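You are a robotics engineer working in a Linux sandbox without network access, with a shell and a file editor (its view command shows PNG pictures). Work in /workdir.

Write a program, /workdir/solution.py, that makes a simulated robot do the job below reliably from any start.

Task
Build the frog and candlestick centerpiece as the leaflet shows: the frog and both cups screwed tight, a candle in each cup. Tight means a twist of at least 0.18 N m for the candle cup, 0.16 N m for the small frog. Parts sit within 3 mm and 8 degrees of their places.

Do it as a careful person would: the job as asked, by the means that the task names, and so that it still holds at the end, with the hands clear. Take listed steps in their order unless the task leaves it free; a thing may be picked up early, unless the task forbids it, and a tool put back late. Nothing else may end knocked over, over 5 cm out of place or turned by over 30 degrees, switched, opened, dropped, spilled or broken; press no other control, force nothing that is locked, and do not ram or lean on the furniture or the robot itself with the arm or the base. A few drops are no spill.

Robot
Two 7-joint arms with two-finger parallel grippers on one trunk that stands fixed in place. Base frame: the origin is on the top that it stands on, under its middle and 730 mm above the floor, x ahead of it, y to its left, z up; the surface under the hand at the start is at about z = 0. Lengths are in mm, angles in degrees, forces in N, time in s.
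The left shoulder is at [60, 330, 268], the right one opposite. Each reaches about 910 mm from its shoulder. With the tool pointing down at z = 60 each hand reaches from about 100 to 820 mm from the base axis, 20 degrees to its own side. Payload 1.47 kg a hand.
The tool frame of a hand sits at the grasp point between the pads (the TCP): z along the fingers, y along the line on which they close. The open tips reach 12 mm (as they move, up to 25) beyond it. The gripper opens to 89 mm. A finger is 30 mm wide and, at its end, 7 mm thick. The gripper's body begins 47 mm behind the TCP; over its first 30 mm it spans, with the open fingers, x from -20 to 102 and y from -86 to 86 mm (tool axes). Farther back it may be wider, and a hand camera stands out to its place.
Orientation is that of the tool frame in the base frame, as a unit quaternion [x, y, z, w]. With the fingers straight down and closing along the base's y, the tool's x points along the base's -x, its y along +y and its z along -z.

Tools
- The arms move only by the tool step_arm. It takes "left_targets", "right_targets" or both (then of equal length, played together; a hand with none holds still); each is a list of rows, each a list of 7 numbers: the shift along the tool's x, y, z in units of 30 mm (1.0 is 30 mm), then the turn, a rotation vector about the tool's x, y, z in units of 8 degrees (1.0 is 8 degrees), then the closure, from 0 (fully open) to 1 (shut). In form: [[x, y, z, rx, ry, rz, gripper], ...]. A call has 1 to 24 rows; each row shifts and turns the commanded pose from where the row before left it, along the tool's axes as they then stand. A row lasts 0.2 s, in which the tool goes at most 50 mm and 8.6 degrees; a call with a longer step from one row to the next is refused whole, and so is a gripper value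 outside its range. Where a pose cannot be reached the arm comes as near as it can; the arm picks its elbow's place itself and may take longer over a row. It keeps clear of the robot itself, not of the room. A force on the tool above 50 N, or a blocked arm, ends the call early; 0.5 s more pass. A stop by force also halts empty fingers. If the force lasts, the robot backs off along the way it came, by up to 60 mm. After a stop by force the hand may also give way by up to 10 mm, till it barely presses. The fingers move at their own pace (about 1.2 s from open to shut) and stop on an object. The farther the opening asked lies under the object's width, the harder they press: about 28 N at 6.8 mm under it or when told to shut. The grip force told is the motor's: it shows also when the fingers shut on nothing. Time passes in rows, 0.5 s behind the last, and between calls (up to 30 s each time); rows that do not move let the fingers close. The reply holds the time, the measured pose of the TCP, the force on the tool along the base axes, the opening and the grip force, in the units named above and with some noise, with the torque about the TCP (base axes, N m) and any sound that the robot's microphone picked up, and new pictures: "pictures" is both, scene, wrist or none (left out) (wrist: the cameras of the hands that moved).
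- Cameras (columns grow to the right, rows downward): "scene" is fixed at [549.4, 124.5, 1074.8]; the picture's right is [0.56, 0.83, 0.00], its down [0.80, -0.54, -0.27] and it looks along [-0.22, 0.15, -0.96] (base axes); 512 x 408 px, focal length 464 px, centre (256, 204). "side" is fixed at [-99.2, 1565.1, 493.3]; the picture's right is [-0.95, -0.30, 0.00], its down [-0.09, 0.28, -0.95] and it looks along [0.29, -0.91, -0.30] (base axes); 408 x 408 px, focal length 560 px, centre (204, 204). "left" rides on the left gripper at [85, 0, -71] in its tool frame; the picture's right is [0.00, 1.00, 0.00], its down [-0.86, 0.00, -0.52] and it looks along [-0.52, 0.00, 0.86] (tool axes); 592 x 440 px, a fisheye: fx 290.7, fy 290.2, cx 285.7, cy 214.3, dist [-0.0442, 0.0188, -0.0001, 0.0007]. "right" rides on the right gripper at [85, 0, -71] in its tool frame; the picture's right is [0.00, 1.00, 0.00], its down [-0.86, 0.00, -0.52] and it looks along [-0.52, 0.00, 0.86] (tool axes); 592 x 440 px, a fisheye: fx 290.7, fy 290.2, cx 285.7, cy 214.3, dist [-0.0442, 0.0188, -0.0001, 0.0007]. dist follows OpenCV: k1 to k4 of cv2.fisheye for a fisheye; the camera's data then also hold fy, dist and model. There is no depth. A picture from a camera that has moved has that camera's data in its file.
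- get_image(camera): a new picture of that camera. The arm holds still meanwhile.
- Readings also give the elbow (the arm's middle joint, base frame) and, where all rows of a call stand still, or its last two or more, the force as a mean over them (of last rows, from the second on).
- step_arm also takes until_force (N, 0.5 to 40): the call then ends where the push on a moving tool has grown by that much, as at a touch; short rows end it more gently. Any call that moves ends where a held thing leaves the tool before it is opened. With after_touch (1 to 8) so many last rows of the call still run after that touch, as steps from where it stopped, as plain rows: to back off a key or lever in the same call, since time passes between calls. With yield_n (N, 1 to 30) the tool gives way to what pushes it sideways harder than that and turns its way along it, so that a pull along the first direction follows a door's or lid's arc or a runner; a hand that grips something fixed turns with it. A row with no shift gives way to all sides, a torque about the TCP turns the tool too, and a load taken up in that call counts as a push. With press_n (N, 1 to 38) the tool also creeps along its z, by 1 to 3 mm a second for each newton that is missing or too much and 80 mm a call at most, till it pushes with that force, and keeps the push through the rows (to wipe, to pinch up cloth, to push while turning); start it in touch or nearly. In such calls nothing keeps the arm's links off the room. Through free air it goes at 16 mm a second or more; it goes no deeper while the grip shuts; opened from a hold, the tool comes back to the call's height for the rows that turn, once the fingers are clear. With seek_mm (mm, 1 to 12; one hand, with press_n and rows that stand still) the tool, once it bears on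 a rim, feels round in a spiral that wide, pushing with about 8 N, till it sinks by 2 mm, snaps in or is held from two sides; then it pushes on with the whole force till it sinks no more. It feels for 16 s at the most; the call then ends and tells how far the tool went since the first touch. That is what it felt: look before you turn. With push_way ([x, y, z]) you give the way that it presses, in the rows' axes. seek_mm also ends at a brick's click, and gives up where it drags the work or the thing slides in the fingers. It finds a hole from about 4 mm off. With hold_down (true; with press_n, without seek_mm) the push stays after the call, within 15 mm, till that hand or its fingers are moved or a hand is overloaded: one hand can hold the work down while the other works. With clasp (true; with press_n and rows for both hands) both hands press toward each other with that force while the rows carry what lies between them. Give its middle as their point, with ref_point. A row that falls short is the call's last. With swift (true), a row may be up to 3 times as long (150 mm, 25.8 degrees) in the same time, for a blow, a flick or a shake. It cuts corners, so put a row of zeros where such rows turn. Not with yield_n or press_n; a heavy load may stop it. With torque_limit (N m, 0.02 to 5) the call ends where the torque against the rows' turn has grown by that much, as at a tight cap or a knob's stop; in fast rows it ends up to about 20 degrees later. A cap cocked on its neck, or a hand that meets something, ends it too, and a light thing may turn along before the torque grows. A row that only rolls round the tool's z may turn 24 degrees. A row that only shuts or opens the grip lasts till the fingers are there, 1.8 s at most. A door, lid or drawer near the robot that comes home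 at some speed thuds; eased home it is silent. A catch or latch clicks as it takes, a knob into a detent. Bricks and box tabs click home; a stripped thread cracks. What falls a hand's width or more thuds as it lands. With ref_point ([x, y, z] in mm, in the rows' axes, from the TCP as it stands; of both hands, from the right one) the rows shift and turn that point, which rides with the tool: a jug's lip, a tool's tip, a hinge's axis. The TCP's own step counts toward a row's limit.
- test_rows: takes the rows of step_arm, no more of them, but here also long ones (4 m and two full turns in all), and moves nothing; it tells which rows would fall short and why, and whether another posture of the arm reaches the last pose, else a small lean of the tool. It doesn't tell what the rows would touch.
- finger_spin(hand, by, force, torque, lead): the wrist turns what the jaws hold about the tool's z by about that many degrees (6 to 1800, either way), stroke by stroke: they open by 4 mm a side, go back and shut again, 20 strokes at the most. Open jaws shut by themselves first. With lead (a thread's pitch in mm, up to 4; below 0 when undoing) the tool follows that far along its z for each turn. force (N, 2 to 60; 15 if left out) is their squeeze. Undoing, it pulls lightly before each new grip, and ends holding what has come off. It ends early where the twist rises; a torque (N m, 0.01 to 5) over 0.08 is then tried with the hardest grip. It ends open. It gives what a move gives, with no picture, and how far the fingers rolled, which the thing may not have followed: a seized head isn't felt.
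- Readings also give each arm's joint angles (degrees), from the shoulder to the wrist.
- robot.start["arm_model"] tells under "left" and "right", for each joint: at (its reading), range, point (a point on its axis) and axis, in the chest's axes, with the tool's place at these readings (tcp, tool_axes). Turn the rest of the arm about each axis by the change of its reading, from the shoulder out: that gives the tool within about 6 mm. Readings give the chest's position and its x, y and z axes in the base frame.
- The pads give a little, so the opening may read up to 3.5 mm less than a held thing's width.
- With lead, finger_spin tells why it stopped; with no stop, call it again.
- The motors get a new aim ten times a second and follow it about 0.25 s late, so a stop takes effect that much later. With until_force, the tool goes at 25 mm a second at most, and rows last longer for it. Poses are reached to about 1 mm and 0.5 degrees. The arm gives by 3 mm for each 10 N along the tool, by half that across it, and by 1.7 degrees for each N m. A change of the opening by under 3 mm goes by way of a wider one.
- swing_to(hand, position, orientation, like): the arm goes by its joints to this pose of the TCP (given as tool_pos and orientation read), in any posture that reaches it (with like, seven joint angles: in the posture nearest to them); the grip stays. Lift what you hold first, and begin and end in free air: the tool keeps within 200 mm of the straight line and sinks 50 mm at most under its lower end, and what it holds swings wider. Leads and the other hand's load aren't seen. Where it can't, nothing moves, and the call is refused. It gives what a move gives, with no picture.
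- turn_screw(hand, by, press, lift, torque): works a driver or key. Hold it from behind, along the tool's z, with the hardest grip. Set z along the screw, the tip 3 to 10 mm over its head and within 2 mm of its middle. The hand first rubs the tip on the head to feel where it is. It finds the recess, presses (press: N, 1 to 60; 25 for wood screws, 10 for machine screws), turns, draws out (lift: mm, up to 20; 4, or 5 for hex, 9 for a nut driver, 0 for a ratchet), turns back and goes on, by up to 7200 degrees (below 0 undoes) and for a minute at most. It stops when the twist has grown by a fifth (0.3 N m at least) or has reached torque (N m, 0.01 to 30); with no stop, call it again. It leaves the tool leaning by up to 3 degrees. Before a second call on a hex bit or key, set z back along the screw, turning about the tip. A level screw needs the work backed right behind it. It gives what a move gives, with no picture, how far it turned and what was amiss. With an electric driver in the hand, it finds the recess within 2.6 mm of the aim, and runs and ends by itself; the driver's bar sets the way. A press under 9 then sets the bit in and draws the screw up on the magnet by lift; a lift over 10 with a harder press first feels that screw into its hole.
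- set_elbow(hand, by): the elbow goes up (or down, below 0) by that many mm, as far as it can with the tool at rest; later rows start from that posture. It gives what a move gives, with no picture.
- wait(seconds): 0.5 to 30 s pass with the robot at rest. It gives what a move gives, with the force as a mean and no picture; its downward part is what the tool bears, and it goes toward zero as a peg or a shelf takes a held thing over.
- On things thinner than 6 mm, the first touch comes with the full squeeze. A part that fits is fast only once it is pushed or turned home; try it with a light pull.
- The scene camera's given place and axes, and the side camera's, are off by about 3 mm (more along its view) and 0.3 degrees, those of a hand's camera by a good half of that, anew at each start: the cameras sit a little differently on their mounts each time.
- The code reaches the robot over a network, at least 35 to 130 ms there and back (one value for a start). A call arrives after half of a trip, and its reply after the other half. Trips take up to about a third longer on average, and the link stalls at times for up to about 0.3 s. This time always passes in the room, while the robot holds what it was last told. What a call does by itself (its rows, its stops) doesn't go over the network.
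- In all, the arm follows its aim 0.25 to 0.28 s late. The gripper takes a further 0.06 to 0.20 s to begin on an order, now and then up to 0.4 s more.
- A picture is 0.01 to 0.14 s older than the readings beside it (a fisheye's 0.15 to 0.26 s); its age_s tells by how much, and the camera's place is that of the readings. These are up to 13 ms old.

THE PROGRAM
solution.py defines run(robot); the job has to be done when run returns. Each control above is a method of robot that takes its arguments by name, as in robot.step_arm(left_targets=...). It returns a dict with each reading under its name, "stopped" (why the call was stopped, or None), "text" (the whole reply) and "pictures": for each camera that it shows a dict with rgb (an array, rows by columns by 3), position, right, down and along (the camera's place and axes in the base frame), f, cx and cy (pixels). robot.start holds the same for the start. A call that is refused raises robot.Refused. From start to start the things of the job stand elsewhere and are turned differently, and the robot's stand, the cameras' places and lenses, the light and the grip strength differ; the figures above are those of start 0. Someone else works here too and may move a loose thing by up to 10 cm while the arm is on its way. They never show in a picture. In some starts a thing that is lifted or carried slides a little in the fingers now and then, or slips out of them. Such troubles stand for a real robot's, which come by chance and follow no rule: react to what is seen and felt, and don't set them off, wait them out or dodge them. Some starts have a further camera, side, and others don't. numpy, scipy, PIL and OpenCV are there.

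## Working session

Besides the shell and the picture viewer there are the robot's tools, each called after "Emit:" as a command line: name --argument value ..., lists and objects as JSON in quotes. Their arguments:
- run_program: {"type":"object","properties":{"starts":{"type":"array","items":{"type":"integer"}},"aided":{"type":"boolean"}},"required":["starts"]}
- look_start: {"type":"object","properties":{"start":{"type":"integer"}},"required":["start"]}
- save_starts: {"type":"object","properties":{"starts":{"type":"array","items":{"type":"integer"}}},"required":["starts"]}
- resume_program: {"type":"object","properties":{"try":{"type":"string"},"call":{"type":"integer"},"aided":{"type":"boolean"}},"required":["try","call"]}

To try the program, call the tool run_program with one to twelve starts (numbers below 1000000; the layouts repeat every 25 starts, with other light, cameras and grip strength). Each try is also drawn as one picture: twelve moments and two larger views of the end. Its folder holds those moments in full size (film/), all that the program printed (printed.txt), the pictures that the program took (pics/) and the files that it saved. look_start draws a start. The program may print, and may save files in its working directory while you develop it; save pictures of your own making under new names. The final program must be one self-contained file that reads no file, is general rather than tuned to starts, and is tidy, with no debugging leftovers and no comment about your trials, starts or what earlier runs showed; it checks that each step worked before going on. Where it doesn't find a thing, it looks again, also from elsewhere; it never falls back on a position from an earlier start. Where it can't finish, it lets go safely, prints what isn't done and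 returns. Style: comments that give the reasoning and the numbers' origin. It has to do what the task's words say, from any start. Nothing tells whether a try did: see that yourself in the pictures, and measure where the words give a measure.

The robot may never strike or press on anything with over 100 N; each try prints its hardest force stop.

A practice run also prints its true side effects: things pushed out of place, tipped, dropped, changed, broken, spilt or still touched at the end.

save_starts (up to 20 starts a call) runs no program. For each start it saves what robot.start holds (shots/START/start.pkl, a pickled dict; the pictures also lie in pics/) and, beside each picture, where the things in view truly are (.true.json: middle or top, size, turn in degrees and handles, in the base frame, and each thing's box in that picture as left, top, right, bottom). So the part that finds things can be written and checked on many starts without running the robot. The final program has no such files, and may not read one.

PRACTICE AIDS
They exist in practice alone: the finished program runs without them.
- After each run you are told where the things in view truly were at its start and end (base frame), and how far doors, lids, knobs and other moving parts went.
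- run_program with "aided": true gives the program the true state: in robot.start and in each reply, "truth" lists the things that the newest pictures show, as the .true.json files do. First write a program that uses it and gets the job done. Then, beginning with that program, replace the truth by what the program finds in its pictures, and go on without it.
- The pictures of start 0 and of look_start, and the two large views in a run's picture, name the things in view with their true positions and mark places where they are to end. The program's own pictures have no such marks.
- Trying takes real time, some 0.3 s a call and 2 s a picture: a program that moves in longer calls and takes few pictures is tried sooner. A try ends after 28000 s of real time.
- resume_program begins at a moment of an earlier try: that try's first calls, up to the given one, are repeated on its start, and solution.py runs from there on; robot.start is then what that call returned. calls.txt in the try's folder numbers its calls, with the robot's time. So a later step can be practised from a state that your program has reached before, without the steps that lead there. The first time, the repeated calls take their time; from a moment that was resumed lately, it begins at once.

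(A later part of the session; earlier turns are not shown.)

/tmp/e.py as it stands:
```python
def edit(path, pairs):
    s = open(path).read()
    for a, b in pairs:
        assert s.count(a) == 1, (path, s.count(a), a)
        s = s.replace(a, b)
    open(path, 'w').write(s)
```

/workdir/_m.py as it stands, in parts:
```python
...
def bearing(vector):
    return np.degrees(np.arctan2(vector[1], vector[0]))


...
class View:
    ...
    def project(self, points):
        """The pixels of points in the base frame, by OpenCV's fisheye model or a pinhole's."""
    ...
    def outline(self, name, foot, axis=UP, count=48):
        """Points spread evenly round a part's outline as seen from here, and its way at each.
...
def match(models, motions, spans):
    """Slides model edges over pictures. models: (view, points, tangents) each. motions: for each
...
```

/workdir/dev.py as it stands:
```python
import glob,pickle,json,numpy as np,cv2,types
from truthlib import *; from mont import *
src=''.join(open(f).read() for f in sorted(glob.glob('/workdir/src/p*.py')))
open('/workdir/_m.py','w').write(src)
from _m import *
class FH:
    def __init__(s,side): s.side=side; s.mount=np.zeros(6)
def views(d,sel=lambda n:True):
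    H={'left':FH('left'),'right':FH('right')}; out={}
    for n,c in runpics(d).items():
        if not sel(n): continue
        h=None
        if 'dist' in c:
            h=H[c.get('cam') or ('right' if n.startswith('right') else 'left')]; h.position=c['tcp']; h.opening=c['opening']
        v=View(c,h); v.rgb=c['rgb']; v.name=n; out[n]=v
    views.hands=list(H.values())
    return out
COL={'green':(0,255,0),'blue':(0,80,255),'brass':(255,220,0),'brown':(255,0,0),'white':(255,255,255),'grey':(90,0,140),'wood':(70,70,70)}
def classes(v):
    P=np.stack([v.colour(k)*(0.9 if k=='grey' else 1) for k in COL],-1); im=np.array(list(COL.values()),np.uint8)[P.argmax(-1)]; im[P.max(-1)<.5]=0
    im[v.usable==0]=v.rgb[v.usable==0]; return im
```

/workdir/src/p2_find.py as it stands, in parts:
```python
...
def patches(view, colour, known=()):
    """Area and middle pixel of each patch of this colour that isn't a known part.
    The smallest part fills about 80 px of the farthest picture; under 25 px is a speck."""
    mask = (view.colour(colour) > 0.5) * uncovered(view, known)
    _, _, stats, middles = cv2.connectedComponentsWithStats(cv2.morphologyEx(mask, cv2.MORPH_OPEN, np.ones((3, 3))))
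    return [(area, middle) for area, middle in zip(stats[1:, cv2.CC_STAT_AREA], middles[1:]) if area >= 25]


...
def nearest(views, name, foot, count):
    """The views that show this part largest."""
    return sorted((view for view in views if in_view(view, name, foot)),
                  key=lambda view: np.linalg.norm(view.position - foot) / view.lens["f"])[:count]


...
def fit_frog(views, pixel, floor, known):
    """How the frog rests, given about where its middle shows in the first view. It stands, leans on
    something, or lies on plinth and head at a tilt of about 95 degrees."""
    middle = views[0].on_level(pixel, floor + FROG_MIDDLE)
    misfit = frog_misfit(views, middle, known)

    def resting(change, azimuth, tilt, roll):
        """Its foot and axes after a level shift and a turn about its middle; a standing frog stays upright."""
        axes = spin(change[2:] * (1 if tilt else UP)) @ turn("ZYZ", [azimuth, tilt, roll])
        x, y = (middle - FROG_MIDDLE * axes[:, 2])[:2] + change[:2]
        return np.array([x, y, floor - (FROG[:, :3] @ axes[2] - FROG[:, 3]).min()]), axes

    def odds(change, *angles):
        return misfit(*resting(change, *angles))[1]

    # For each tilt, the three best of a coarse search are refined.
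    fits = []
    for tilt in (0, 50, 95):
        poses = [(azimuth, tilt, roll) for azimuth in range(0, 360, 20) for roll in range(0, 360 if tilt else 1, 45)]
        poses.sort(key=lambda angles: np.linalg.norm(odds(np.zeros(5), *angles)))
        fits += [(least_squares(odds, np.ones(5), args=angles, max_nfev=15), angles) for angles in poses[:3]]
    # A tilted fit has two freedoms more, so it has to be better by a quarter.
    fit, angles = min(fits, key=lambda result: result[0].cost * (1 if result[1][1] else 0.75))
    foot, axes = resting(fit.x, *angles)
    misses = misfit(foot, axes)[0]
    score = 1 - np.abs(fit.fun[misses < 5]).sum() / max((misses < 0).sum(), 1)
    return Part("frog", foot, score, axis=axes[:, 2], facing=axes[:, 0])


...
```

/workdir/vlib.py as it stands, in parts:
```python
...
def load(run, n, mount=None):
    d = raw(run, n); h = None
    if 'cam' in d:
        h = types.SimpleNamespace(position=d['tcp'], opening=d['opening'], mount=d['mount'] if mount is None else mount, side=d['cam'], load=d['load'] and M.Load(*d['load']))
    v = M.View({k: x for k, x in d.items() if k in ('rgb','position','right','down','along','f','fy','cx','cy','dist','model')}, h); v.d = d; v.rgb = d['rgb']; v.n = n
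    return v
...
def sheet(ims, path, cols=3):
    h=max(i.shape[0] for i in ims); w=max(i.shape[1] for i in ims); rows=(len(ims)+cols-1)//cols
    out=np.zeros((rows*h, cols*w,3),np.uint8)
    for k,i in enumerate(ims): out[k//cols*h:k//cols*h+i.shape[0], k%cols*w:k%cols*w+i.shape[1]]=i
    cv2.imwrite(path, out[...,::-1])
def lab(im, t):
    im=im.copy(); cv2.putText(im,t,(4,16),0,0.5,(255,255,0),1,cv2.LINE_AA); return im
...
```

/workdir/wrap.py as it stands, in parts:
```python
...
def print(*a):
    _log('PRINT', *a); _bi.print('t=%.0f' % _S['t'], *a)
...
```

Emit:
run_program --starts '[93,99,81,86]' --aided true

```text
start 93: the program ran to its end; ended at 179 s after 108 calls; force stops 0; side effects: none; picture: runs/049_start93/film.png
truly, at the start (base frame, mm): three-rod base middle [384.0, -380.0, 90.0], turned -71.0 degrees; round foot middle [154.0, -265.0, 9.0], turned 156.0 degrees; ball bead middle [251.0, -574.0, 15.0], turned -64.0 degrees; vase spindle middle [312.0, 37.0, 26.0], turned 43.0 degrees; spacer ring middle [214.0, -119.0, 5.0], turned 113.0 degrees; spool spindle middle [185.0, -35.0, 15.0], turned -7.0 degrees; drip pan middle [94.0, -592.0, 6.0], turned 33.0 degrees; finial foot middle [98.0, -434.0, 9.0], turned -99.0 degrees; tapered stem middle [455.0, -133.0, 11.0], turned 64.0 degrees; finial collar middle [115.0, -66.0, 5.0], turned 124.0 degrees; finial ball middle [500.0, -674.0, 25.0], turned -22.0 degrees; round foot middle [352.0, -639.0, 9.0], turned 53.0 degrees; vase spindle middle [389.0, -730.0, 26.0], turned -121.0 degrees; ball bead middle [249.0, -514.0, 15.0], turned 178.0 degrees; drip pan middle [5.0, -645.0, 6.0], turned 17.0 degrees; short candle middle [186.0, -657.0, 44.0], turned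 142.0 degrees
truly, at the end (base frame, mm): three-rod base middle [384.0, -380.0, 90.0], turned -71.0 degrees; round foot middle [154.0, -265.0, 9.0], turned 156.0 degrees; ball bead middle [251.0, -574.0, 15.0], turned -64.0 degrees; vase spindle middle [312.0, 37.0, 26.0], turned 43.0 degrees; spacer ring middle [214.0, -119.0, 5.0], turned 113.0 degrees; spool spindle middle [185.0, -35.0, 15.0], turned -7.0 degrees; drip pan middle [94.0, -592.0, 6.0], turned 33.0 degrees; finial foot middle [98.0, -434.0, 9.0], turned -99.0 degrees; tapered stem middle [455.0, -133.0, 11.0], turned 64.0 degrees; finial collar middle [115.0, -66.0, 5.0], turned 124.0 degrees; finial ball middle [500.0, -674.0, 25.0], turned -22.0 degrees; round foot middle [352.0, -639.0, 9.0], turned 53.0 degrees; vase spindle middle [389.0, -730.0, 26.0], turned -121.0 degrees; ball bead middle [249.0, -514.0, 15.0], turned 178.0 degrees; drip pan middle [5.0, -645.0, 6.0], turned 17.0 degrees; short candle middle [186.0, -657.0, 44.0], turned 142.0 degrees
t=138 frog something has been moved
t=151 frog something has been moved
t=156 frog something has been moved
t=174 frog something has been moved

start 99: the program ran to its end; ended at 196 s after 107 calls; force stops 0; side effects: none; picture: runs/049_start99/film.png
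truly, at the start (base frame, mm): three-rod base middle [309.0, 69.0, 90.0], turned -86.0 degrees; round foot middle [468.0, 328.0, 9.0], turned 165.0 degrees; ball bead middle [386.0, -351.0, 15.0], turned 153.0 degrees; vase spindle middle [87.0, 90.0, 26.0], turned 56.0 degrees; spacer ring middle [409.0, 4.0, 5.0], turned -128.0 degrees; spool spindle middle [365.0, 329.0, 15.0], turned 33.0 degrees; drip pan middle [284.0, -274.0, 6.0], turned 3.0 degrees; finial foot middle [265.0, -170.0, 9.0], turned 29.0 degrees; tapered stem middle [201.0, 241.0, 11.0], turned -2.0 degrees; finial collar middle [134.0, 403.0, 5.0], turned 89.0 degrees; finial ball middle [429.0, -201.0, 25.0], turned -82.0 degrees; round foot middle [355.0, -235.0, 9.0], turned -7.0 degrees; vase spindle middle [361.0, -157.0, 26.0], turned 80.0 degrees; ball bead middle [125.0, 257.0, 15.0], turned 94.0 degrees; drip pan middle [43.0, 228.0, 6.0], turned -152.0 degrees; short candle middle [147.0, -250.0, 44.0], turned -7.0 degrees
truly, at the end (base frame, mm): three-rod base middle [309.0, 69.0, 90.0], turned -86.0 degrees; round foot middle [468.0, 328.0, 9.0], turned 165.0 degrees; ball bead middle [386.0, -351.0, 15.0], turned 153.0 degrees; vase spindle middle [87.0, 90.0, 26.0], turned 56.0 degrees; spacer ring middle [409.0, 4.0, 5.0], turned -128.0 degrees; spool spindle middle [365.0, 329.0, 15.0], turned 33.0 degrees; drip pan middle [284.0, -274.0, 6.0], turned 3.0 degrees; finial foot middle [265.0, -170.0, 9.0], turned 29.0 degrees; tapered stem middle [201.0, 241.0, 11.0], turned -2.0 degrees; finial collar middle [134.0, 403.0, 5.0], turned 89.0 degrees; finial ball middle [429.0, -201.0, 25.0], turned -82.0 degrees; round foot middle [355.0, -235.0, 9.0], turned -7.0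 degrees; vase spindle middle [361.0, -157.0, 26.0], turned 80.0 degrees; ball bead middle [125.0, 257.0, 15.0], turned 94.0 degrees; drip pan middle [43.0, 228.0, 6.0], turned -152.0 degrees; short candle middle [147.0, -250.0, 44.0], turned -7.0 degrees
t=148 frog something has been moved
t=163 frog something has been moved
t=178 frog the frog is not where it was

start 81: the program ran to its end; ended at 632 s after 331 calls; force stops 0; side effects: none; picture: runs/049_start81/film.png
truly, at the start (base frame, mm): three-rod base middle [339.0, -423.0, 90.0], turned -90.0 degrees; round foot middle [465.0, -66.0, 9.0], turned -19.0 degrees; ball bead middle [509.0, -716.0, 15.0], turned 127.0 degrees; vase spindle middle [446.0, -209.0, 26.0], turned -130.0 degrees; spacer ring middle [254.0, -111.0, 5.0], turned 124.0 degrees; spool spindle middle [355.0, -146.0, 15.0], turned 43.0 degrees; drip pan middle [327.0, -706.0, 6.0], turned -38.0 degrees; finial foot middle [233.0, -800.0, 9.0], turned 4.0 degrees; tapered stem middle [105.0, -201.0, 11.0], turned -43.0 degrees; finial collar middle [240.0, -327.0, 5.0], turned -84.0 degrees; finial ball middle [75.0, -800.0, 25.0], turned -117.0 degrees; round foot middle [79.0, -590.0, 9.0], turned 51.0 degrees; vase spindle middle [449.0, -524.0, 26.0], turned -4.0 degrees; ball bead middle [69.0, -114.0, 15.0], turned 57.0 degrees; drip pan middle [231.0, -558.0, 6.0], turned -11.0 degrees; short candle middle [365.0, -632.0, 44.0], turned -106.0 degrees
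truly, at the end (base frame, mm): three-rod base middle [339.0, -423.0, 90.0], turned -90.0 degrees; round foot middle [465.0, -66.0, 9.0], turned -19.0 degrees; ball bead middle [509.0, -716.0, 15.0], turned 127.0 degrees; vase spindle middle [446.0, -209.0, 26.0], turned -130.0 degrees; spacer ring middle [254.0, -111.0, 5.0], turned 124.0 degrees; spool spindle middle [355.0, -146.0, 15.0], turned 43.0 degrees; drip pan middle [327.0, -706.0, 6.0], turned -38.0 degrees; finial foot middle [233.0, -800.0, 9.0], turned 4.0 degrees; tapered stem middle [105.0, -201.0, 11.0], turned -43.0 degrees; finial collar middle [240.0, -327.0, 5.0], turned -84.0 degrees; finial ball middle [75.0, -800.0, 25.0], turned -117.0 degrees; round foot middle [79.0, -590.0, 9.0], turned 51.0 degrees; vase spindle middle [449.0, -524.0, 26.0], turned -4.0 degrees; ball bead middle [69.0, -114.0, 15.0], turned 57.0 degrees; drip pan middle [231.0, -558.0, 6.0], turned -11.0 degrees; short candle middle [365.0, -632.0, 44.0], turned -106.0 degrees
t=142 frog the frog is not where it was
t=230 frog the frog is not between the fingers
t=301 frog something has been moved
t=307 frog something has been moved
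t=383 frog something has been moved
t=399 frog something has been moved
t=418 frog the frog is not where it was
t=449 frog something has been moved
t=478 frog something has been moved
t=487 frog something has been moved
t=505 frog something has been moved

start 86: the program ran to its end; ended at 283 s after 177 calls; force stops 0; side effects: none; picture: runs/049_start86/film.png
truly, at the start (base frame, mm): three-rod base middle [348.0, -315.0, 90.0], turned -89.0 degrees; round foot middle [144.0, -254.0, 9.0], turned 27.0 degrees; ball bead middle [172.0, -431.0, 15.0], turned 147.0 degrees; vase spindle middle [328.0, -111.0, 26.0], turned 136.0 degrees; spacer ring middle [176.0, -503.0, 5.0], turned -66.0 degrees; spool spindle middle [210.0, -127.0, 15.0], turned 109.0 degrees; drip pan middle [372.0, -618.0, 6.0], turned -9.0 degrees; finial foot middle [88.0, -485.0, 9.0], turned -12.0 degrees; tapered stem middle [110.0, -10.0, 11.0], turned -158.0 degrees; finial collar middle [235.0, -190.0, 5.0], turned -120.0 degrees; finial ball middle [457.0, -671.0, 25.0], turned -43.0 degrees; round foot middle [267.0, -632.0, 9.0], turned -88.0 degrees; vase spindle middle [180.0, -699.0, 26.0], turned 155.0 degrees; ball bead middle [437.0, -368.0, 15.0], turned -151.0 degrees; drip pan middle [247.0, -457.0, 6.0], turned -177.0 degrees; short candle middle [66.0, -752.0, 44.0], turned 9.0 degrees
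truly, at the end (base frame, mm): three-rod base middle [348.0, -315.0, 90.0], turned -89.0 degrees; round foot middle [144.0, -254.0, 9.0], turned 27.0 degrees; ball bead middle [172.0, -431.0, 15.0], turned 147.0 degrees; vase spindle middle [328.0, -111.0, 26.0], turned 136.0 degrees; spacer ring middle [176.0, -503.0, 5.0], turned -66.0 degrees; spool spindle middle [210.0, -127.0, 15.0], turned 109.0 degrees; drip pan middle [372.0, -618.0, 6.0], turned -9.0 degrees; finial foot middle [88.0, -485.0, 9.0], turned -12.0 degrees; tapered stem middle [110.0, -10.0, 11.0], turned -158.0 degrees; finial collar middle [235.0, -190.0, 5.0], turned -120.0 degrees; finial ball middle [457.0, -671.0, 25.0], turned -43.0 degrees; round foot middle [267.0, -632.0, 9.0], turned -88.0 degrees; vase spindle middle [180.0, -699.0, 26.0], turned 155.0 degrees; ball bead middle [437.0, -368.0, 15.0], turned -151.0 degrees; drip pan middle [247.0, -457.0, 6.0], turned -177.0 degrees; short candle middle [66.0, -752.0, 44.0], turned 9.0 degrees
```

```bash
cd /workdir && for s in 93 99 81 86; do echo "== $s"; grep -v " step \| set_ " runs/049_start$s/log.txt | sed 's/<<run_path>.Table object at 0x[0-9a-f]*> //' | cut -c1-170 | grep -v "mounts\|>> pick"; done
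```

```text
== 93
  52   66.2   = choose [81] -> Way(14.7 right goal [ 254.  -649.5   25.3] yaw -39 lean 0)
  55   77.2   = locate pic24 Part(frog [ 254.  -649.5] 0.75) -> True
  61   83.8   = still_there pic25 Part(frog [ 253.5 -647.9] 0.75) -> True
  66   89.6 TOPPLE frog
  66   89.6 >> set_down right[frog [-30.9   1.8  12.1] -65.0]~ middle 
  67   89.6   = choose [275] -> Way(8.4 right goal [391.5 -57.3  33.1] yaw 59 lean -65)
  75  107.3 >> look_for frog 
  81  118.4   = find_stray (pic27, pic28, pic29) frog [392.4 -58.   28.5] -> Part(frog [368.4 -89.6] 0.85 tilt 73 az -88)
  81  118.4 FOUND frog True Part(frog [368.4 -89.6] 0.85 tilt 73 az -88) pic 27 []
  83  125.3   = choose [71] -> Way(8.9 left goal [367.8 -71.4  34.7] yaw -93 lean 0)
  87  135.8   = still_there pic30 Part(frog [369.9 -87.7] 0.85 tilt 132 az -80) -> True
  87  135.8   = locate_fallen pic30 Part(frog [368.4 -89.6] 0.85 tilt 73 az -88) -> True
  88  138.2 PRINT frog something has been moved
  89  138.2   = choose [93] -> Way(3.0 left goal [368.4 -81.6  37.4] yaw -83 lean 35)
  92  148.0   = still_there pic31 Part(frog [367.  -80.6] 0.85) -> True
  92  148.0   = locate_fallen pic31 Part(frog [369.9 -87.7] 0.85 tilt 132 az -80) -> True
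  93  150.8 PRINT frog something has been moved
  93  150.8 RESULT frog rounds 0
  94  150.8   = choose [162] -> Way(15.0 left goal [367.  -80.6  25.3] yaw -53 lean 0)
  97  154.2   = locate pic32 Part(frog [367.  -80.6] 0.85) -> True
  98  155.7 PRINT frog something has been moved
 101  162.0   = choose [162] -> Way(15.0 right goal [366.  -70.1  25.3] yaw 40 lean 0)
 106  172.7   = locate pic33 Part(frog [366.  -70.1] 0.85) -> True
 107  174.2 PRINT frog something has been moved
== 99
  53   68.8   = choose [162] -> Way(15.0 right goal [410.5 152.1  25.3] yaw 54 lean 0)
  57   87.8   = locate pic24 Part(frog [410.5 152.1] 0.67) -> True
  61   92.5   = still_there pic25 Part(frog [408.8 149.2] 0.67) -> True
  66   99.1 TOPPLE frog
  66   99.1 >> set_down right[frog [45.  -1.1 29.1] 55.0]~ middle 
  67   99.1   = choose [308] -> Way(-0.2 right goal [ 172.2 -102.3   53.6] yaw 64 lean 55)
  75  119.7 >> look_for frog 
  81  131.0   = find_stray (pic27, pic28, pic29) frog [ 173.3 -103.7   51.2] -> Part(frog [227.6 -74.7] 0.90 tilt 127 az 116)
  81  131.0 FOUND frog True Part(frog [227.6 -74.7] 0.90 tilt 127 az 116) pic 27 []
  82  131.0   = choose [76] -> Way(-8.9 right goal [231.  -81.3  37.4] yaw 114 lean 35)
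  85  145.8   = still_there pic30 Part(frog [231.5 -76.6] 0.90) -> True
  85  145.8   = locate_fallen pic30 Part(frog [227.6 -74.7] 0.90 tilt 127 az 116) -> True
  86  148.5 PRINT frog something has been moved
  86  148.5 RESULT frog rounds 0
  88  153.5   = choose [162] -> Way(14.0 left goal [231.5 -76.6  25.3] yaw -7 lean 0)
  92  161.7   = locate pic31 Part(frog [231.5 -76.6] 0.90) -> True
  93  163.2 PRINT frog something has been moved
  96  170.4   = choose [162] -> Way(14.0 right goal [225.  -86.5  25.3] yaw 56 lean 0)
  99  177.0   = locate pic32 Part(frog [225.  -86.5] 0.90) -> False
 100  178.5 PRINT frog the frog is not where it was
 100  178.5 >> look_for frog 
 106  190.1   = find_stray (pic33, pic34, pic35) frog [225.2 -85.7  93.9] -> Part(frog [228.4 -74.7] 0.91 tilt 134 az 111)
== 81
  52   66.0   = choose [25] -> Way(12.5 right goal [ 202.9 -462.7   27.5] yaw -43 lean 10)
  55   77.0   = locate pic24 Part(frog [ 206.4 -466. ] 0.65) -> True
  61   83.7   = still_there pic25 Part(frog [ 206.1 -466.1] 0.65) -> True
  66   89.7 TOPPLE frog
  66   89.7 >> set_down right[frog [45.   1.5 29.1] 55.0]~ middle 
  67   89.7   = choose [271] -> Way(-0.2 right goal [169.8 -61.2  53.6] yaw 67 lean 55)
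  76  113.0 >> look_for frog 
  83  132.0   = find_stray (pic27, pic28, pic29) frog [168.9 -62.2  50.6] -> Part(frog [193.   -8.5] 0.91 tilt 137 az 43)
  83  132.0 FOUND frog True Part(frog [193.   -8.5] 0.91 tilt 137 az 43) pic 27 []
  84  132.0   = choose [98] -> Way(7.6 left goal [193.1  -9.4  32.1] yaw -140 lean -65)
  88  138.1   = still_there pic30 Part(frog [192.   -3.6] 0.91 tilt 84 az 67) -> False
  88  138.1   = locate_fallen pic30 Part(frog [193.   -8.5] 0.91 tilt 137 az 43) -> False
  89  142.3 PRINT frog the frog is not where it was
  89  142.3 >> look_for frog 
  95  152.5   = find_stray (pic31, pic32, pic33) frog [233.7  26.8  57.6] -> Part(frog [195.4  -5.6] 0.88 tilt 80 az 49)
  95  152.5 FOUND frog True Part(frog [195.4  -5.6] 0.88 tilt 80 az 49) pic 31 []
  97  158.3   = choose [70] -> Way(8.8 right goal [186.2 -16.3  33.9] yaw 48 lean 20)
 101  166.4   = still_there pic34 Part(frog [195.9  -6.1] 0.88 tilt 79 az 45) -> True
 101  166.4   = locate_fallen pic34 Part(frog [195.4  -5.6] 0.88 tilt 80 az 49) -> True
 106  173.4   = still_there pic35 Part(frog [195.9  -6.1] 0.88 tilt 79 az 45) -> True
 110  179.3 >> set_down right[frog [-14.1   0.   22.6] -58.9]~ middle 
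 111  179.3   = choose [255] -> Way(8.4 right goal [ 401.9 -793.4   23.7] yaw -33 lean -59)
 123  201.3 >> look_for frog 
 129  213.2   = find_stray (pic36, pic37, pic38) frog [ 400.7 -794.8   25.4] -> Part(frog [ 437.7 -834.1] 0.88 tilt 101 az -54)
 129  213.2 FOUND frog True Part(frog [ 437.7 -834.1] 0.88 tilt 101 az -54) pic 36 []
 130  213.2   = choose [16] -> Way(15.0 right goal [ 426.8 -818.9   41.3] yaw -53 lean 0)
 133  219.7   = still_there pic39 Part(frog [ 438.6 -832.5] 0.88 tilt 111 az -46) -> True
 133  219.7   = locate_fallen pic39 Part(frog [ 437.7 -834.1] 0.88 tilt 101 az -54) -> True
 138  226.0   = still_there pic40 Part(frog [ 438.6 -832.5] 0.88 tilt 111 az -46) -> False
 140  229.5 PRINT frog the frog is not between the fingers
 141  229.5   = choose [16] -> Way(14.8 right goal [ 426.4 -819.7   42.5] yaw -43 lean 0)
 144  233.4   = still_there pic41 Part(frog [ 438.1 -832.7] 0.88 tilt 119 az -50) -> True
 144  233.4   = locate_fallen pic41 Part(frog [ 438.6 -832.5] 0.88 tilt 111 az -46) -> True
 150  240.8   = still_there pic42 Part(frog [ 438.1 -832.7] 0.88 tilt 119 az -50) -> True
 154  247.3 >> set_down right[frog [-19.6  -0.   23.5] -65.0]~ middle 
 155  247.3   = choose [241] -> Way(8.2 right goal [359.4 -23.3  27.7] yaw 15 lean -65)
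 166  270.7 >> look_for frog 
 172  281.7   = find_stray (pic43, pic44, pic45) frog [358.7 -22.4  25.9] -> Part(frog [421.6 -17.6] 0.88 tilt 120 az -5)
 172  281.7 FOUND frog True Part(frog [421.6 -17.6] 0.88 tilt 120 az -5) pic 43 []
 174  288.6   = choose [89] -> Way(5.3 left goal [413.  -16.9  40.2] yaw -5 lean 35)
 179  298.3   = still_there pic46 Part(frog [414.  -17.7] 0.88) -> True
 179  298.3   = locate_fallen pic46 Part(frog [421.6 -17.6] 0.88 tilt 120 az -5) -> True
 180  301.3 PRINT frog something has been moved
 180  301.3 RESULT frog rounds 2
 181  301.3   = choose [162] -> Way(15.0 left goal [414.  -17.7  25.3] yaw -44 lean 0)
 184  305.3   = locate pic47 Part(frog [414.  -17.7] 0.88) -> True
 185  306.9 PRINT frog something has been moved
 187  312.2   = choose [162] -> Way(14.0 right goal [421.4 -21.5  25.3] yaw -20 lean 0)
 190  320.8   = locate pic48 Part(frog [421.4 -21.5] 0.88) -> True
 196  327.5   = still_there pic49 Part(frog [418.5 -23.8] 0.88) -> True
 201  333.1 TOPPLE frog
 201  333.1 >> set_down right[frog [-25.7   4.7  12.3] -65.0]~ middle 
 202  333.1   = choose [251] -> Way(8.4 right goal [369.8 -15.9  28.5] yaw 25 lean -65)
 212  352.4 >> look_for frog 
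 218  364.6   = find_stray (pic51, pic52, pic53) frog [371.1 -16.2  32. ] -> Part(frog [402.7 -12.4] 0.86 tilt 78 az -1)
 218  364.6 FOUND frog True Part(frog [402.7 -12.4] 0.86 tilt 78 az -1) pic 51 []
 220  371.2   = choose [71] -> Way(8.0 left goal [388.8 -11.7  34. ] yaw 3 lean 20)
 224  379.5   = still_there pic54 Part(frog [401.2 -11.4] 0.86 tilt 135 az 6) -> True
 224  379.5   = locate_fallen pic54 Part(frog [402.7 -12.4] 0.86 tilt 78 az -1) -> True
 225  382.8 PRINT frog something has been moved
 227  388.3   = choose [105] -> Way(5.9 right goal [395.7 -12.3  37.4] yaw 4 lean 35)
 231  396.5   = still_there pic55 Part(frog [406.4 -11. ] 0.86 tilt 79 az 5) -> True
 231  396.5   = locate_fallen pic55 Part(frog [401.2 -11.4] 0.86 tilt 135 az 6) -> True
 232  399.4 PRINT frog something has been moved
 234  405.5   = choose [70] -> Way(7.8 left goal [395.6 -12.   32.2] yaw 4 lean 35)
 238  414.9   = still_there pic56 Part(frog [401.3 -10.2] 0.86 tilt 132 az 12) -> False
 238  414.9   = locate_fallen pic56 Part(frog [406.4 -11. ] 0.86 tilt 79 az 5) -> False
 239  417.8 PRINT frog the frog is not where it was
 239  417.8 >> look_for frog 
 246  437.8   = find_stray (pic57, pic58, pic59) frog [425.9 -15.9  85.2] -> Part(frog [403.6 -12.6] 0.86 tilt 81 az -3)
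 246  437.8 FOUND frog True Part(frog [403.6 -12.6] 0.86 tilt 81 az -3) pic 57 []
 247  437.8   = choose [71] -> Way(8.5 right goal [389.5 -12.2  33.8] yaw -6 lean 20)
 250  445.9   = still_there pic60 Part(frog [401.4 -11.1] 0.86 tilt 133 az 7) -> True
 250  445.9   = locate_fallen pic60 Part(frog [403.6 -12.6] 0.86 tilt 81 az -3) -> True
 251  448.6 PRINT frog something has been moved
 253  453.9   = choose [105] -> Way(-1.4 left goal [398.   -6.   31.7] yaw -146 lean -65)
 257  474.0   = still_there pic61 Part(frog [404.2 -10.2] 0.86 tilt 82 az 9) -> True
 257  474.0   = locate_fallen pic61 Part(frog [401.4 -11.1] 0.86 tilt 133 az 7) -> True
 258  477.6 PRINT frog something has been moved
 259  477.6   = choose [70] -> Way(8.4 left goal [390.1 -12.2  33.8] yaw 13 lean 20)
 262  484.8   = still_there pic62 Part(frog [401.3 -11.2] 0.86 tilt 136 az 7) -> True
 262  484.8   = locate_fallen pic62 Part(frog [404.2 -10.2] 0.86 tilt 82 az 9) -> True
 263  487.3 PRINT frog something has been moved
 265  493.6   = choose [105] -> Way(3.7 right goal [395.6 -10.9  37.3] yaw 14 lean 35)
 269  501.9   = still_there pic63 Part(frog [405.5  -9.8] 0.86 tilt 82 az 13) -> True
 269  501.9   = locate_fallen pic63 Part(frog [401.3 -11.2] 0.86 tilt 136 az 7) -> True
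 270  505.0 PRINT frog something has been moved
 272  510.3   = choose [70] -> Way(1.5 left goal [396.  -10.   30.5] yaw -156 lean -45)
 278  531.2   = still_there pic64 Part(frog [403.3 -11.5] 0.86 tilt 94 az 3) -> True
 278  531.2   = locate_fallen pic64 Part(frog [405.5  -9.8] 0.86 tilt 82 az 13) -> True
 284  539.4   = still_there pic65 Part(frog [403.3 -11.5] 0.86 tilt 94 az 3) -> True
 288  545.5 >> set_down left[frog [26.  -0.  34.6] 49.9]~ middle 
 289  545.5   = choose [298] -> Way(-1.2 left goal [236.7  11.5  42.2] yaw -61 lean 50)
 299  569.8 >> look_for frog 
 305  581.9   = find_stray (pic66, pic67, pic68) frog [236.5  12.1  38.7] -> Part(frog [181.1  61.4] 0.92 tilt 96 az 63)
 305  581.9 FOUND frog True Part(frog [181.1  61.4] 0.92 tilt 96 az 63) pic 66 []
 307  588.4   = choose [49] -> Way(8.6 right goal [176.1  51.5  33.1] yaw 63 lean 35)
 311  597.0   = still_there pic69 Part(frog [180.6  61.2] 0.92 tilt 88 az 63) -> True
 311  597.0   = locate_fallen pic69 Part(frog [181.1  61.4] 0.92 tilt 96 az 63) -> True
 316  603.4   = still_there pic70 Part(frog [180.6  61.2] 0.92 tilt 88 az 63) -> True
 320  609.2 >> set_down right[frog [-12.8   0.   24.3] -53.3]~ middle 
 321  609.2   = choose [263] -> Way(8.6 right goal [ 403.3 -791.9   24.8] yaw -43 lean -53)
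 330  629.2 RESULT frog rounds 2
== 86
  53   70.3   = choose [162] -> Way(15.0 left goal [272.4 -24.6  25.3] yaw -59 lean 0)
  58   81.3   = locate pic24 Part(frog [272.4 -24.6] 0.72) -> True
  63   86.7   = still_there pic25 Part(frog [272.  -22.8] 0.72) -> True
  68   92.4 TOPPLE frog
  68   92.4 >> set_down left[frog [-30.5  -0.9  11.7] -65.0]~ middle 
  69   92.4   = choose [304] -> Way(8.8 left goal [453.  -42.2  32.6] yaw -43 lean -65)
  77  107.5 >> look_for frog 
  84  125.7   = find_stray (pic27, pic28, pic29) frog [453.4 -41.6  30.4] -> Part(frog [441.4 -26.6] 0.92 tilt 95 az 144)
  84  125.7 FOUND frog True Part(frog [441.4 -26.6] 0.92 tilt 95 az 144) pic 27 []
  85  125.7   = choose [68] -> Way(7.6 right goal [446.5 -30.8  28.4] yaw -34 lean -65)
  89  132.7   = still_there pic30 Part(frog [441.3 -26.7] 0.92 tilt 95 az 146) -> True
  89  132.7   = locate_fallen pic30 Part(frog [441.4 -26.6] 0.92 tilt 95 az 144) -> True
  93  138.0   = still_there pic31 Part(frog [441.3 -26.7] 0.92 tilt 95 az 146) -> True
  97  144.2 >> set_down right[frog [ 5.6  0.  27.6] 29.8]~ middle 
  98  144.2   = choose [324] -> Way(8.8 right goal [ 318.8 -545.7   26.7] yaw -40 lean 30)
 107  161.7 >> look_for frog 
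 113  173.2   = find_stray (pic32, pic33, pic34) frog [ 319.1 -546.1   28.3] -> Part(frog [ 312.5 -538.6] 0.93)
 113  173.2 FOUND frog True Part(frog [ 312.5 -538.6] 0.93) pic 32 []
 113  173.2 RESULT frog rounds 1
 114  173.2   = choose [81] -> Way(15.0 right goal [ 312.5 -538.6   25.3] yaw -40 lean 0)
 118  180.5   = locate pic35 Part(frog [ 312.5 -538.6] 0.93) -> True
 122  185.3   = still_there pic36 Part(frog [ 311.1 -537.3] 0.93) -> True
 127  190.8 TOPPLE frog
 127  190.8 >> set_down right[frog [-29.9  -0.2  12.4] -65.0]~ middle 
 128  190.8   = choose [291] -> Way(8.1 right goal [ 313.4 -540.2   32.4] yaw 0 lean -65)
 139  210.2 >> look_for frog 
 145  220.7   = find_stray (pic38, pic39, pic40) frog [ 313.6 -540.7   28.1] -> Part(frog [ 297.4 -543.5] 0.93 tilt 94 az -161)
 145  220.7 FOUND frog True Part(frog [ 297.4 -543.5] 0.93 tilt 94 az -161) pic 38 []
 146  220.7   = choose [42] -> Way(6.4 right goal [ 308.  -540.2   32.8] yaw -159 lean 35)
 150  226.9   = still_there pic41 Part(frog [ 297.2 -543.4] 0.93 tilt 94 az -161) -> True
 150  226.9   = locate_fallen pic41 Part(frog [ 297.4 -543.5] 0.93 tilt 94 az -161) -> True
 155  233.1   = still_there pic42 Part(frog [ 297.2 -543.4] 0.93 tilt 94 az -161) -> True
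 159  238.1 >> set_down right[frog [-14.    0.   22.8] -59.1]~ middle 
 160  238.1   = choose [293] -> Way(8.8 right goal [324.6  30.   23.7] yaw 54 lean -59)
 169  258.0 >> look_for frog 
 176  276.8   = find_stray (pic43, pic44, pic45) frog [324.8  29.9  25.1] -> Part(frog [334.6  38.5] 0.92)
 176  276.8 FOUND frog True Part(frog [334.6  38.5] 0.92) pic 43 []
 176  276.8 RESULT frog rounds 1
```

```bash
cd /workdir && cat > t_fv.py <<'E'
from vlib import *
sets=[('049_start93',(27,28,29,30,31,32),(368,-87)),('049_start99',(27,28,29,30,31,32),(228,-75)),('049_start81',(43,44,45,46,47,48),(420,-18)),('049_start81',(51,52,53,54,55,61),(403,-12))]
ims=[]
for run,ns,xy in sets:
    for n in ns:
        v=load(run,n); c=np.array([*xy,20.]); p=v.project(c); r=50*v.lens['f']/np.linalg.norm(v.position-c); s=100/r
        A=np.array([[s,0,100-s*p[0]],[0,s,100-s*p[1]]]); ims.append(lab(cv2.warpAffine(v.rgb,A,(200,200),flags=cv2.INTER_CUBIC),run[-2:]+' %d'%n))
sheet(ims,'view/s.png',6)
E
python3 t_fv.py
```

```text
(no output)
```

View /workdir/view/s.png

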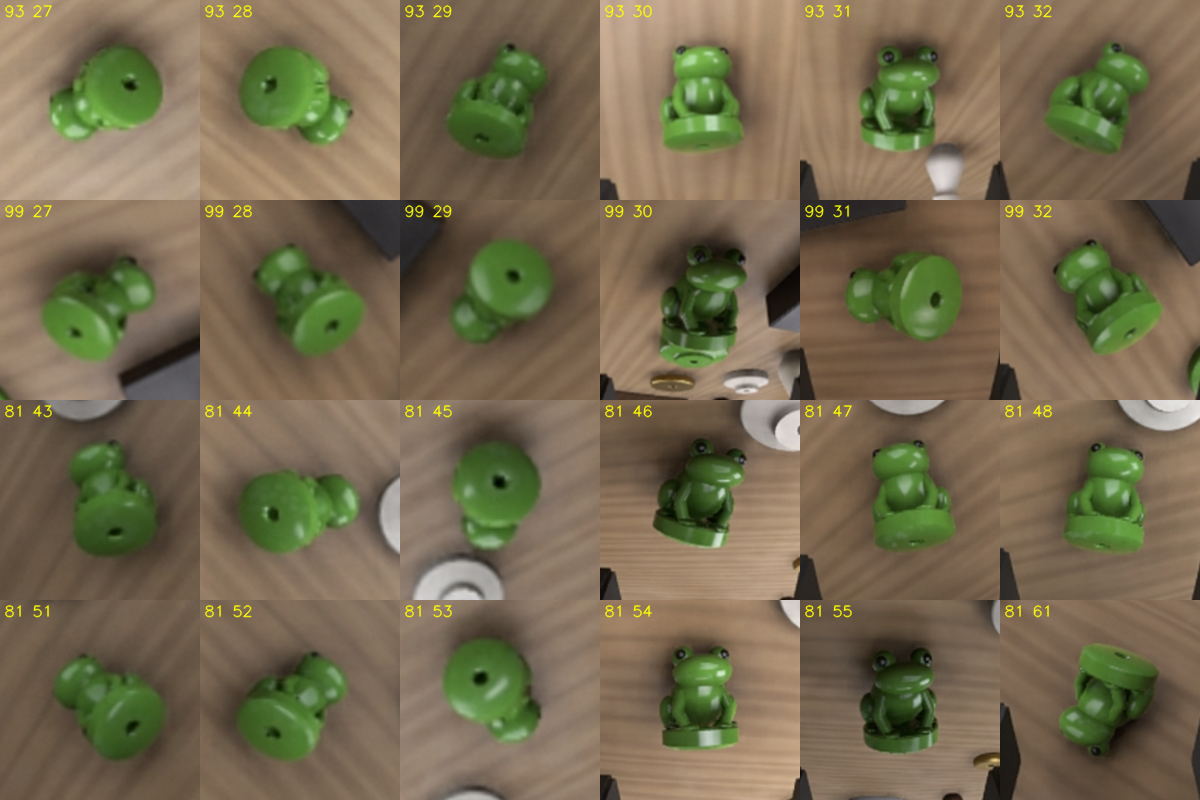

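```bash
cd /workdir && cat t_ffit.py; python3 - <<'E'
import sys; sys.path.insert(0,'/tmp')
from e import edit
edit('src/p2_find.py', [('''    something, or lies on plinth and head at a tilt of about 95 degrees."""''','''    something, or lies on its side (at a tilt of about 95 degrees) or on its back (135)."""'''),
('for tilt in (0, 50, 95):','for tilt in (0, 50, 95, 135):')])
E
cat > t_ffit4.py <<'E'
from vlib import *
import time
from multiprocessing import Pool
def job(a):
    run,kind,ns,xy=a
    vs=[load(run,n) for n in ns]; c=np.array([*xy,20.]); t=time.time()
    if kind=='close': vs=[vs[0],*M.nearest(vs[1:],'frog',c*[1,1,0],2)]; px=vs[0].project(c)
    else: px=min(M.patches(vs[0],'green'),key=lambda p:np.linalg.norm(p[1]-vs[0].project(c)))[1]
    p=M.fit_frog(vs,px,0,[])
    e=M.match([(vs[0],*vs[0].outline('frog',p.foot,p.axis))],M.LEVEL_SHIFTS,[4,4])[1][0]
    return '%s %s %d tilt %3.0f az %4.0f face_z %.2f mid %s score %.2f edge %.2f %.1fs'%(run[-2:],kind,ns[0],np.degrees(np.arccos(p.axis[2])),M.bearing(p.axis),p.facing[2],np.round(p.foot+20*p.axis,1),p.score,e,time.time()-t)
J=[]
for f in sorted(glob.glob('runs/049*/log.txt')):
    run=f.split('/')[1]
    for l in open(f):
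        m=re.search(r'find_stray .*?\(pic(\d+), pic(\d+), pic(\d+)\).*-> Part\(frog \[(.*?)\]',l)
        if m: S=[int(m[k]) for k in (1,2,3)]; xy=np.array(m[4].split(),float); J.append((run,'far  ',S,xy))
        m=re.search(r'locate_fallen pic(\d+) ',l)
        if m: J.append((run,'close',[int(m[1])]+S,xy))
with Pool(4) as p: print('\n'.join(p.map(job,J)))
E
OMP_NUM_THREADS=1 python3 t_ffit4.py
```

```text
from plib import *
import time
sets=pickle.load(open('/tmp/frogs.pkl','rb'))
def px(v,at): return min(M.patches(v,'green'),key=lambda p:M.apart(v.on_level(p[1],20),at))[1]
R=[]; t=time.time()
for run,vs,foot,f in sets[:-4]:
    p=M.fit_frog(vs[:3],px(vs[0],foot),0,[])
    sfoot=M.fit_part(vs[:3],'frog',foot,10).foot
    a,b,c=[M.bearing(x) for x in (M.find_facing(vs[3:],foot),M.find_facing(vs[:3],sfoot),p.facing)]
    R.append((p.score,p.upright,M.apart(p.foot,foot),M.wrap(a-c),M.wrap(b-c),M.wrap(f-c)))
    if not p.upright or p.score<0.8 or max(map(abs,R[-1][3:5]))>15: print(run,np.round(R[-1],2))
R=np.array(R,float); print('min',R.min(0).round(2),'\nmax',R.max(0).round(2),'\nsd',R.std(0).round(2),(time.time()-t)/len(R))
mids=dict(A=[232,-205],B=[294,-130],C=[412,-77],D=[374,-54])
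show=lambda p:'%s az %.0f tilt %.0f s %.2f'%(p.girth().round(0),M.bearing(p.axis),np.degrees(np.arccos(p.axis[2])),p.score)
for run,vs,_,_ in sets[-4:]:
    p=M.fit_frog(vs[:3],px(vs[0],mids[run]),0,[]); print(run,show(p))
    for v in vs[3:]:
        q=M.fit_frog([v,*M.nearest(vs[:3],'frog',p.foot,2)],v.project(p.middle()),0,[])
        print('    ',v.n,show(q),'edge %.2f'%M.match([(v,*v.outline('frog',q.foot,q.axis))],M.LEVEL_SHIFTS,[4,4])[1][0],'col %.2f'%M.colour_shares(v,'frog',q.foot,q.axis)[0])
81 far   27 tilt 137 az   43 face_z 0.69 mid [189.1 -12.3  18.3] score 0.91 edge 0.41 2.5s
81 close 30 tilt 141 az   47 face_z 0.63 mid [189.3 -12.2  18.3] score 0.91 edge 0.46 1.9s
81 far   31 tilt 140 az   50 face_z 0.63 mid [189.5 -12.2  18.7] score 0.92 edge 0.55 2.2s
81 close 34 tilt 127 az   64 face_z 0.60 mid [188.5 -12.3  18.7] score 0.86 edge 0.20 2.3s
81 far   36 tilt 129 az  -52 face_z 0.45 mid [ 433.  -827.    21.9] score 0.91 edge 0.57 2.2s
81 close 39 tilt 108 az  -47 face_z -0.17 mid [ 434.1 -828.1   23. ] score 0.87 edge 0.27 2.6s
81 close 41 tilt 101 az  -49 face_z -0.46 mid [ 434.2 -828.6   23.6] score 0.88 edge 0.24 2.6s
81 far   43 tilt 139 az  -39 face_z 0.62 mid [413.8 -19.6  19.6] score 0.92 edge 0.41 2.1s
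81 close 46 tilt 140 az  -28 face_z 0.64 mid [414.5 -18.4  18. ] score 0.87 edge 0.20 2.4s
81 far   51 tilt 137 az    8 face_z 0.65 mid [395.7 -11.6  18.5] score 0.92 edge 0.50 2.3s
81 close 54 tilt 140 az    7 face_z 0.63 mid [395.8 -11.9  19.1] score 0.91 edge 0.36 3.1s
81 close 55 tilt 139 az    9 face_z 0.63 mid [395.8 -12.   19.2] score 0.91 edge 0.31 2.6s
81 close 56 tilt 136 az    9 face_z 0.66 mid [395.8 -11.5  18.5] score 0.91 edge 0.25 2.5s
81 far   57 tilt 136 az   10 face_z 0.64 mid [395.6 -11.3  19. ] score 0.91 edge 0.59 1.5s
81 close 60 tilt 133 az    7 face_z 0.71 mid [395.5 -11.8  18.5] score 0.90 edge 0.33 2.6s
81 close 61 tilt  82 az    8 face_z -0.96 mid [396.2 -11.5  22.6] score 0.85 edge 0.30 2.4s
81 close 62 tilt 135 az    7 face_z 0.69 mid [395.7 -11.8  18.4] score 0.90 edge 0.38 2.3s
81 close 63 tilt 135 az    5 face_z 0.70 mid [395.8 -12.2  18.4] score 0.89 edge 0.31 2.6s
81 close 64 tilt  83 az    6 face_z -0.97 mid [396.4 -11.5  22.9] score 0.87 edge 0.31 3.0s
81 far   66 tilt  96 az   63 face_z -0.37 mid [177.4  54.3  20.8] score 0.92 edge 0.36 2.4s
81 close 69 tilt  94 az   62 face_z -0.37 mid [177.1  53.9  20.1] score 0.91 edge 0.34 2.4s
86 far   27 tilt  95 az  145 face_z -0.40 mid [448.  -31.3  20.9] score 0.93 edge 0.39 2.9s
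86 close 30 tilt  94 az  146 face_z -0.32 mid [448.1 -31.3  19.4] score 0.92 edge 0.33 2.8s
86 far   32 tilt   0 az    0 face_z 0.00 mid [ 312.4 -538.7   20. ] score 0.92 edge 0.59 1.9s
86 far   38 tilt  94 az -161 face_z -0.43 mid [ 304.9 -540.9   20.9] score 0.93 edge 0.48 2.7s
86 close 41 tilt  94 az -159 face_z -0.18 mid [ 305.2 -540.8   19.7] score 0.92 edge 0.34 2.0s
86 far   43 tilt   0 az    0 face_z 0.00 mid [334.6  38.5  20. ] score 0.93 edge 0.55 1.6s
93 far   27 tilt 139 az  -87 face_z 0.64 mid [368.3 -82.2  18.7] score 0.92 edge 0.49 2.2s
93 close 30 tilt  79 az  -85 face_z -0.95 mid [368.2 -82.8  23. ] score 0.85 edge 0.20 2.2s
93 close 31 tilt 135 az  -84 face_z 0.68 mid [368.1 -81.9  18.3] score 0.91 edge 0.35 1.4s
99 far   27 tilt 137 az  109 face_z 0.62 mid [231.  -79.9  19.7] score 0.92 edge 0.51 2.0s
99 close 30 tilt 134 az  119 face_z 0.43 mid [229.8 -80.   23.2] score 0.85 edge 0.29 1.5s
99 far   33 tilt 137 az  109 face_z 0.62 mid [230.8 -79.8  19.6] score 0.92 edge 0.50 1.7s
```

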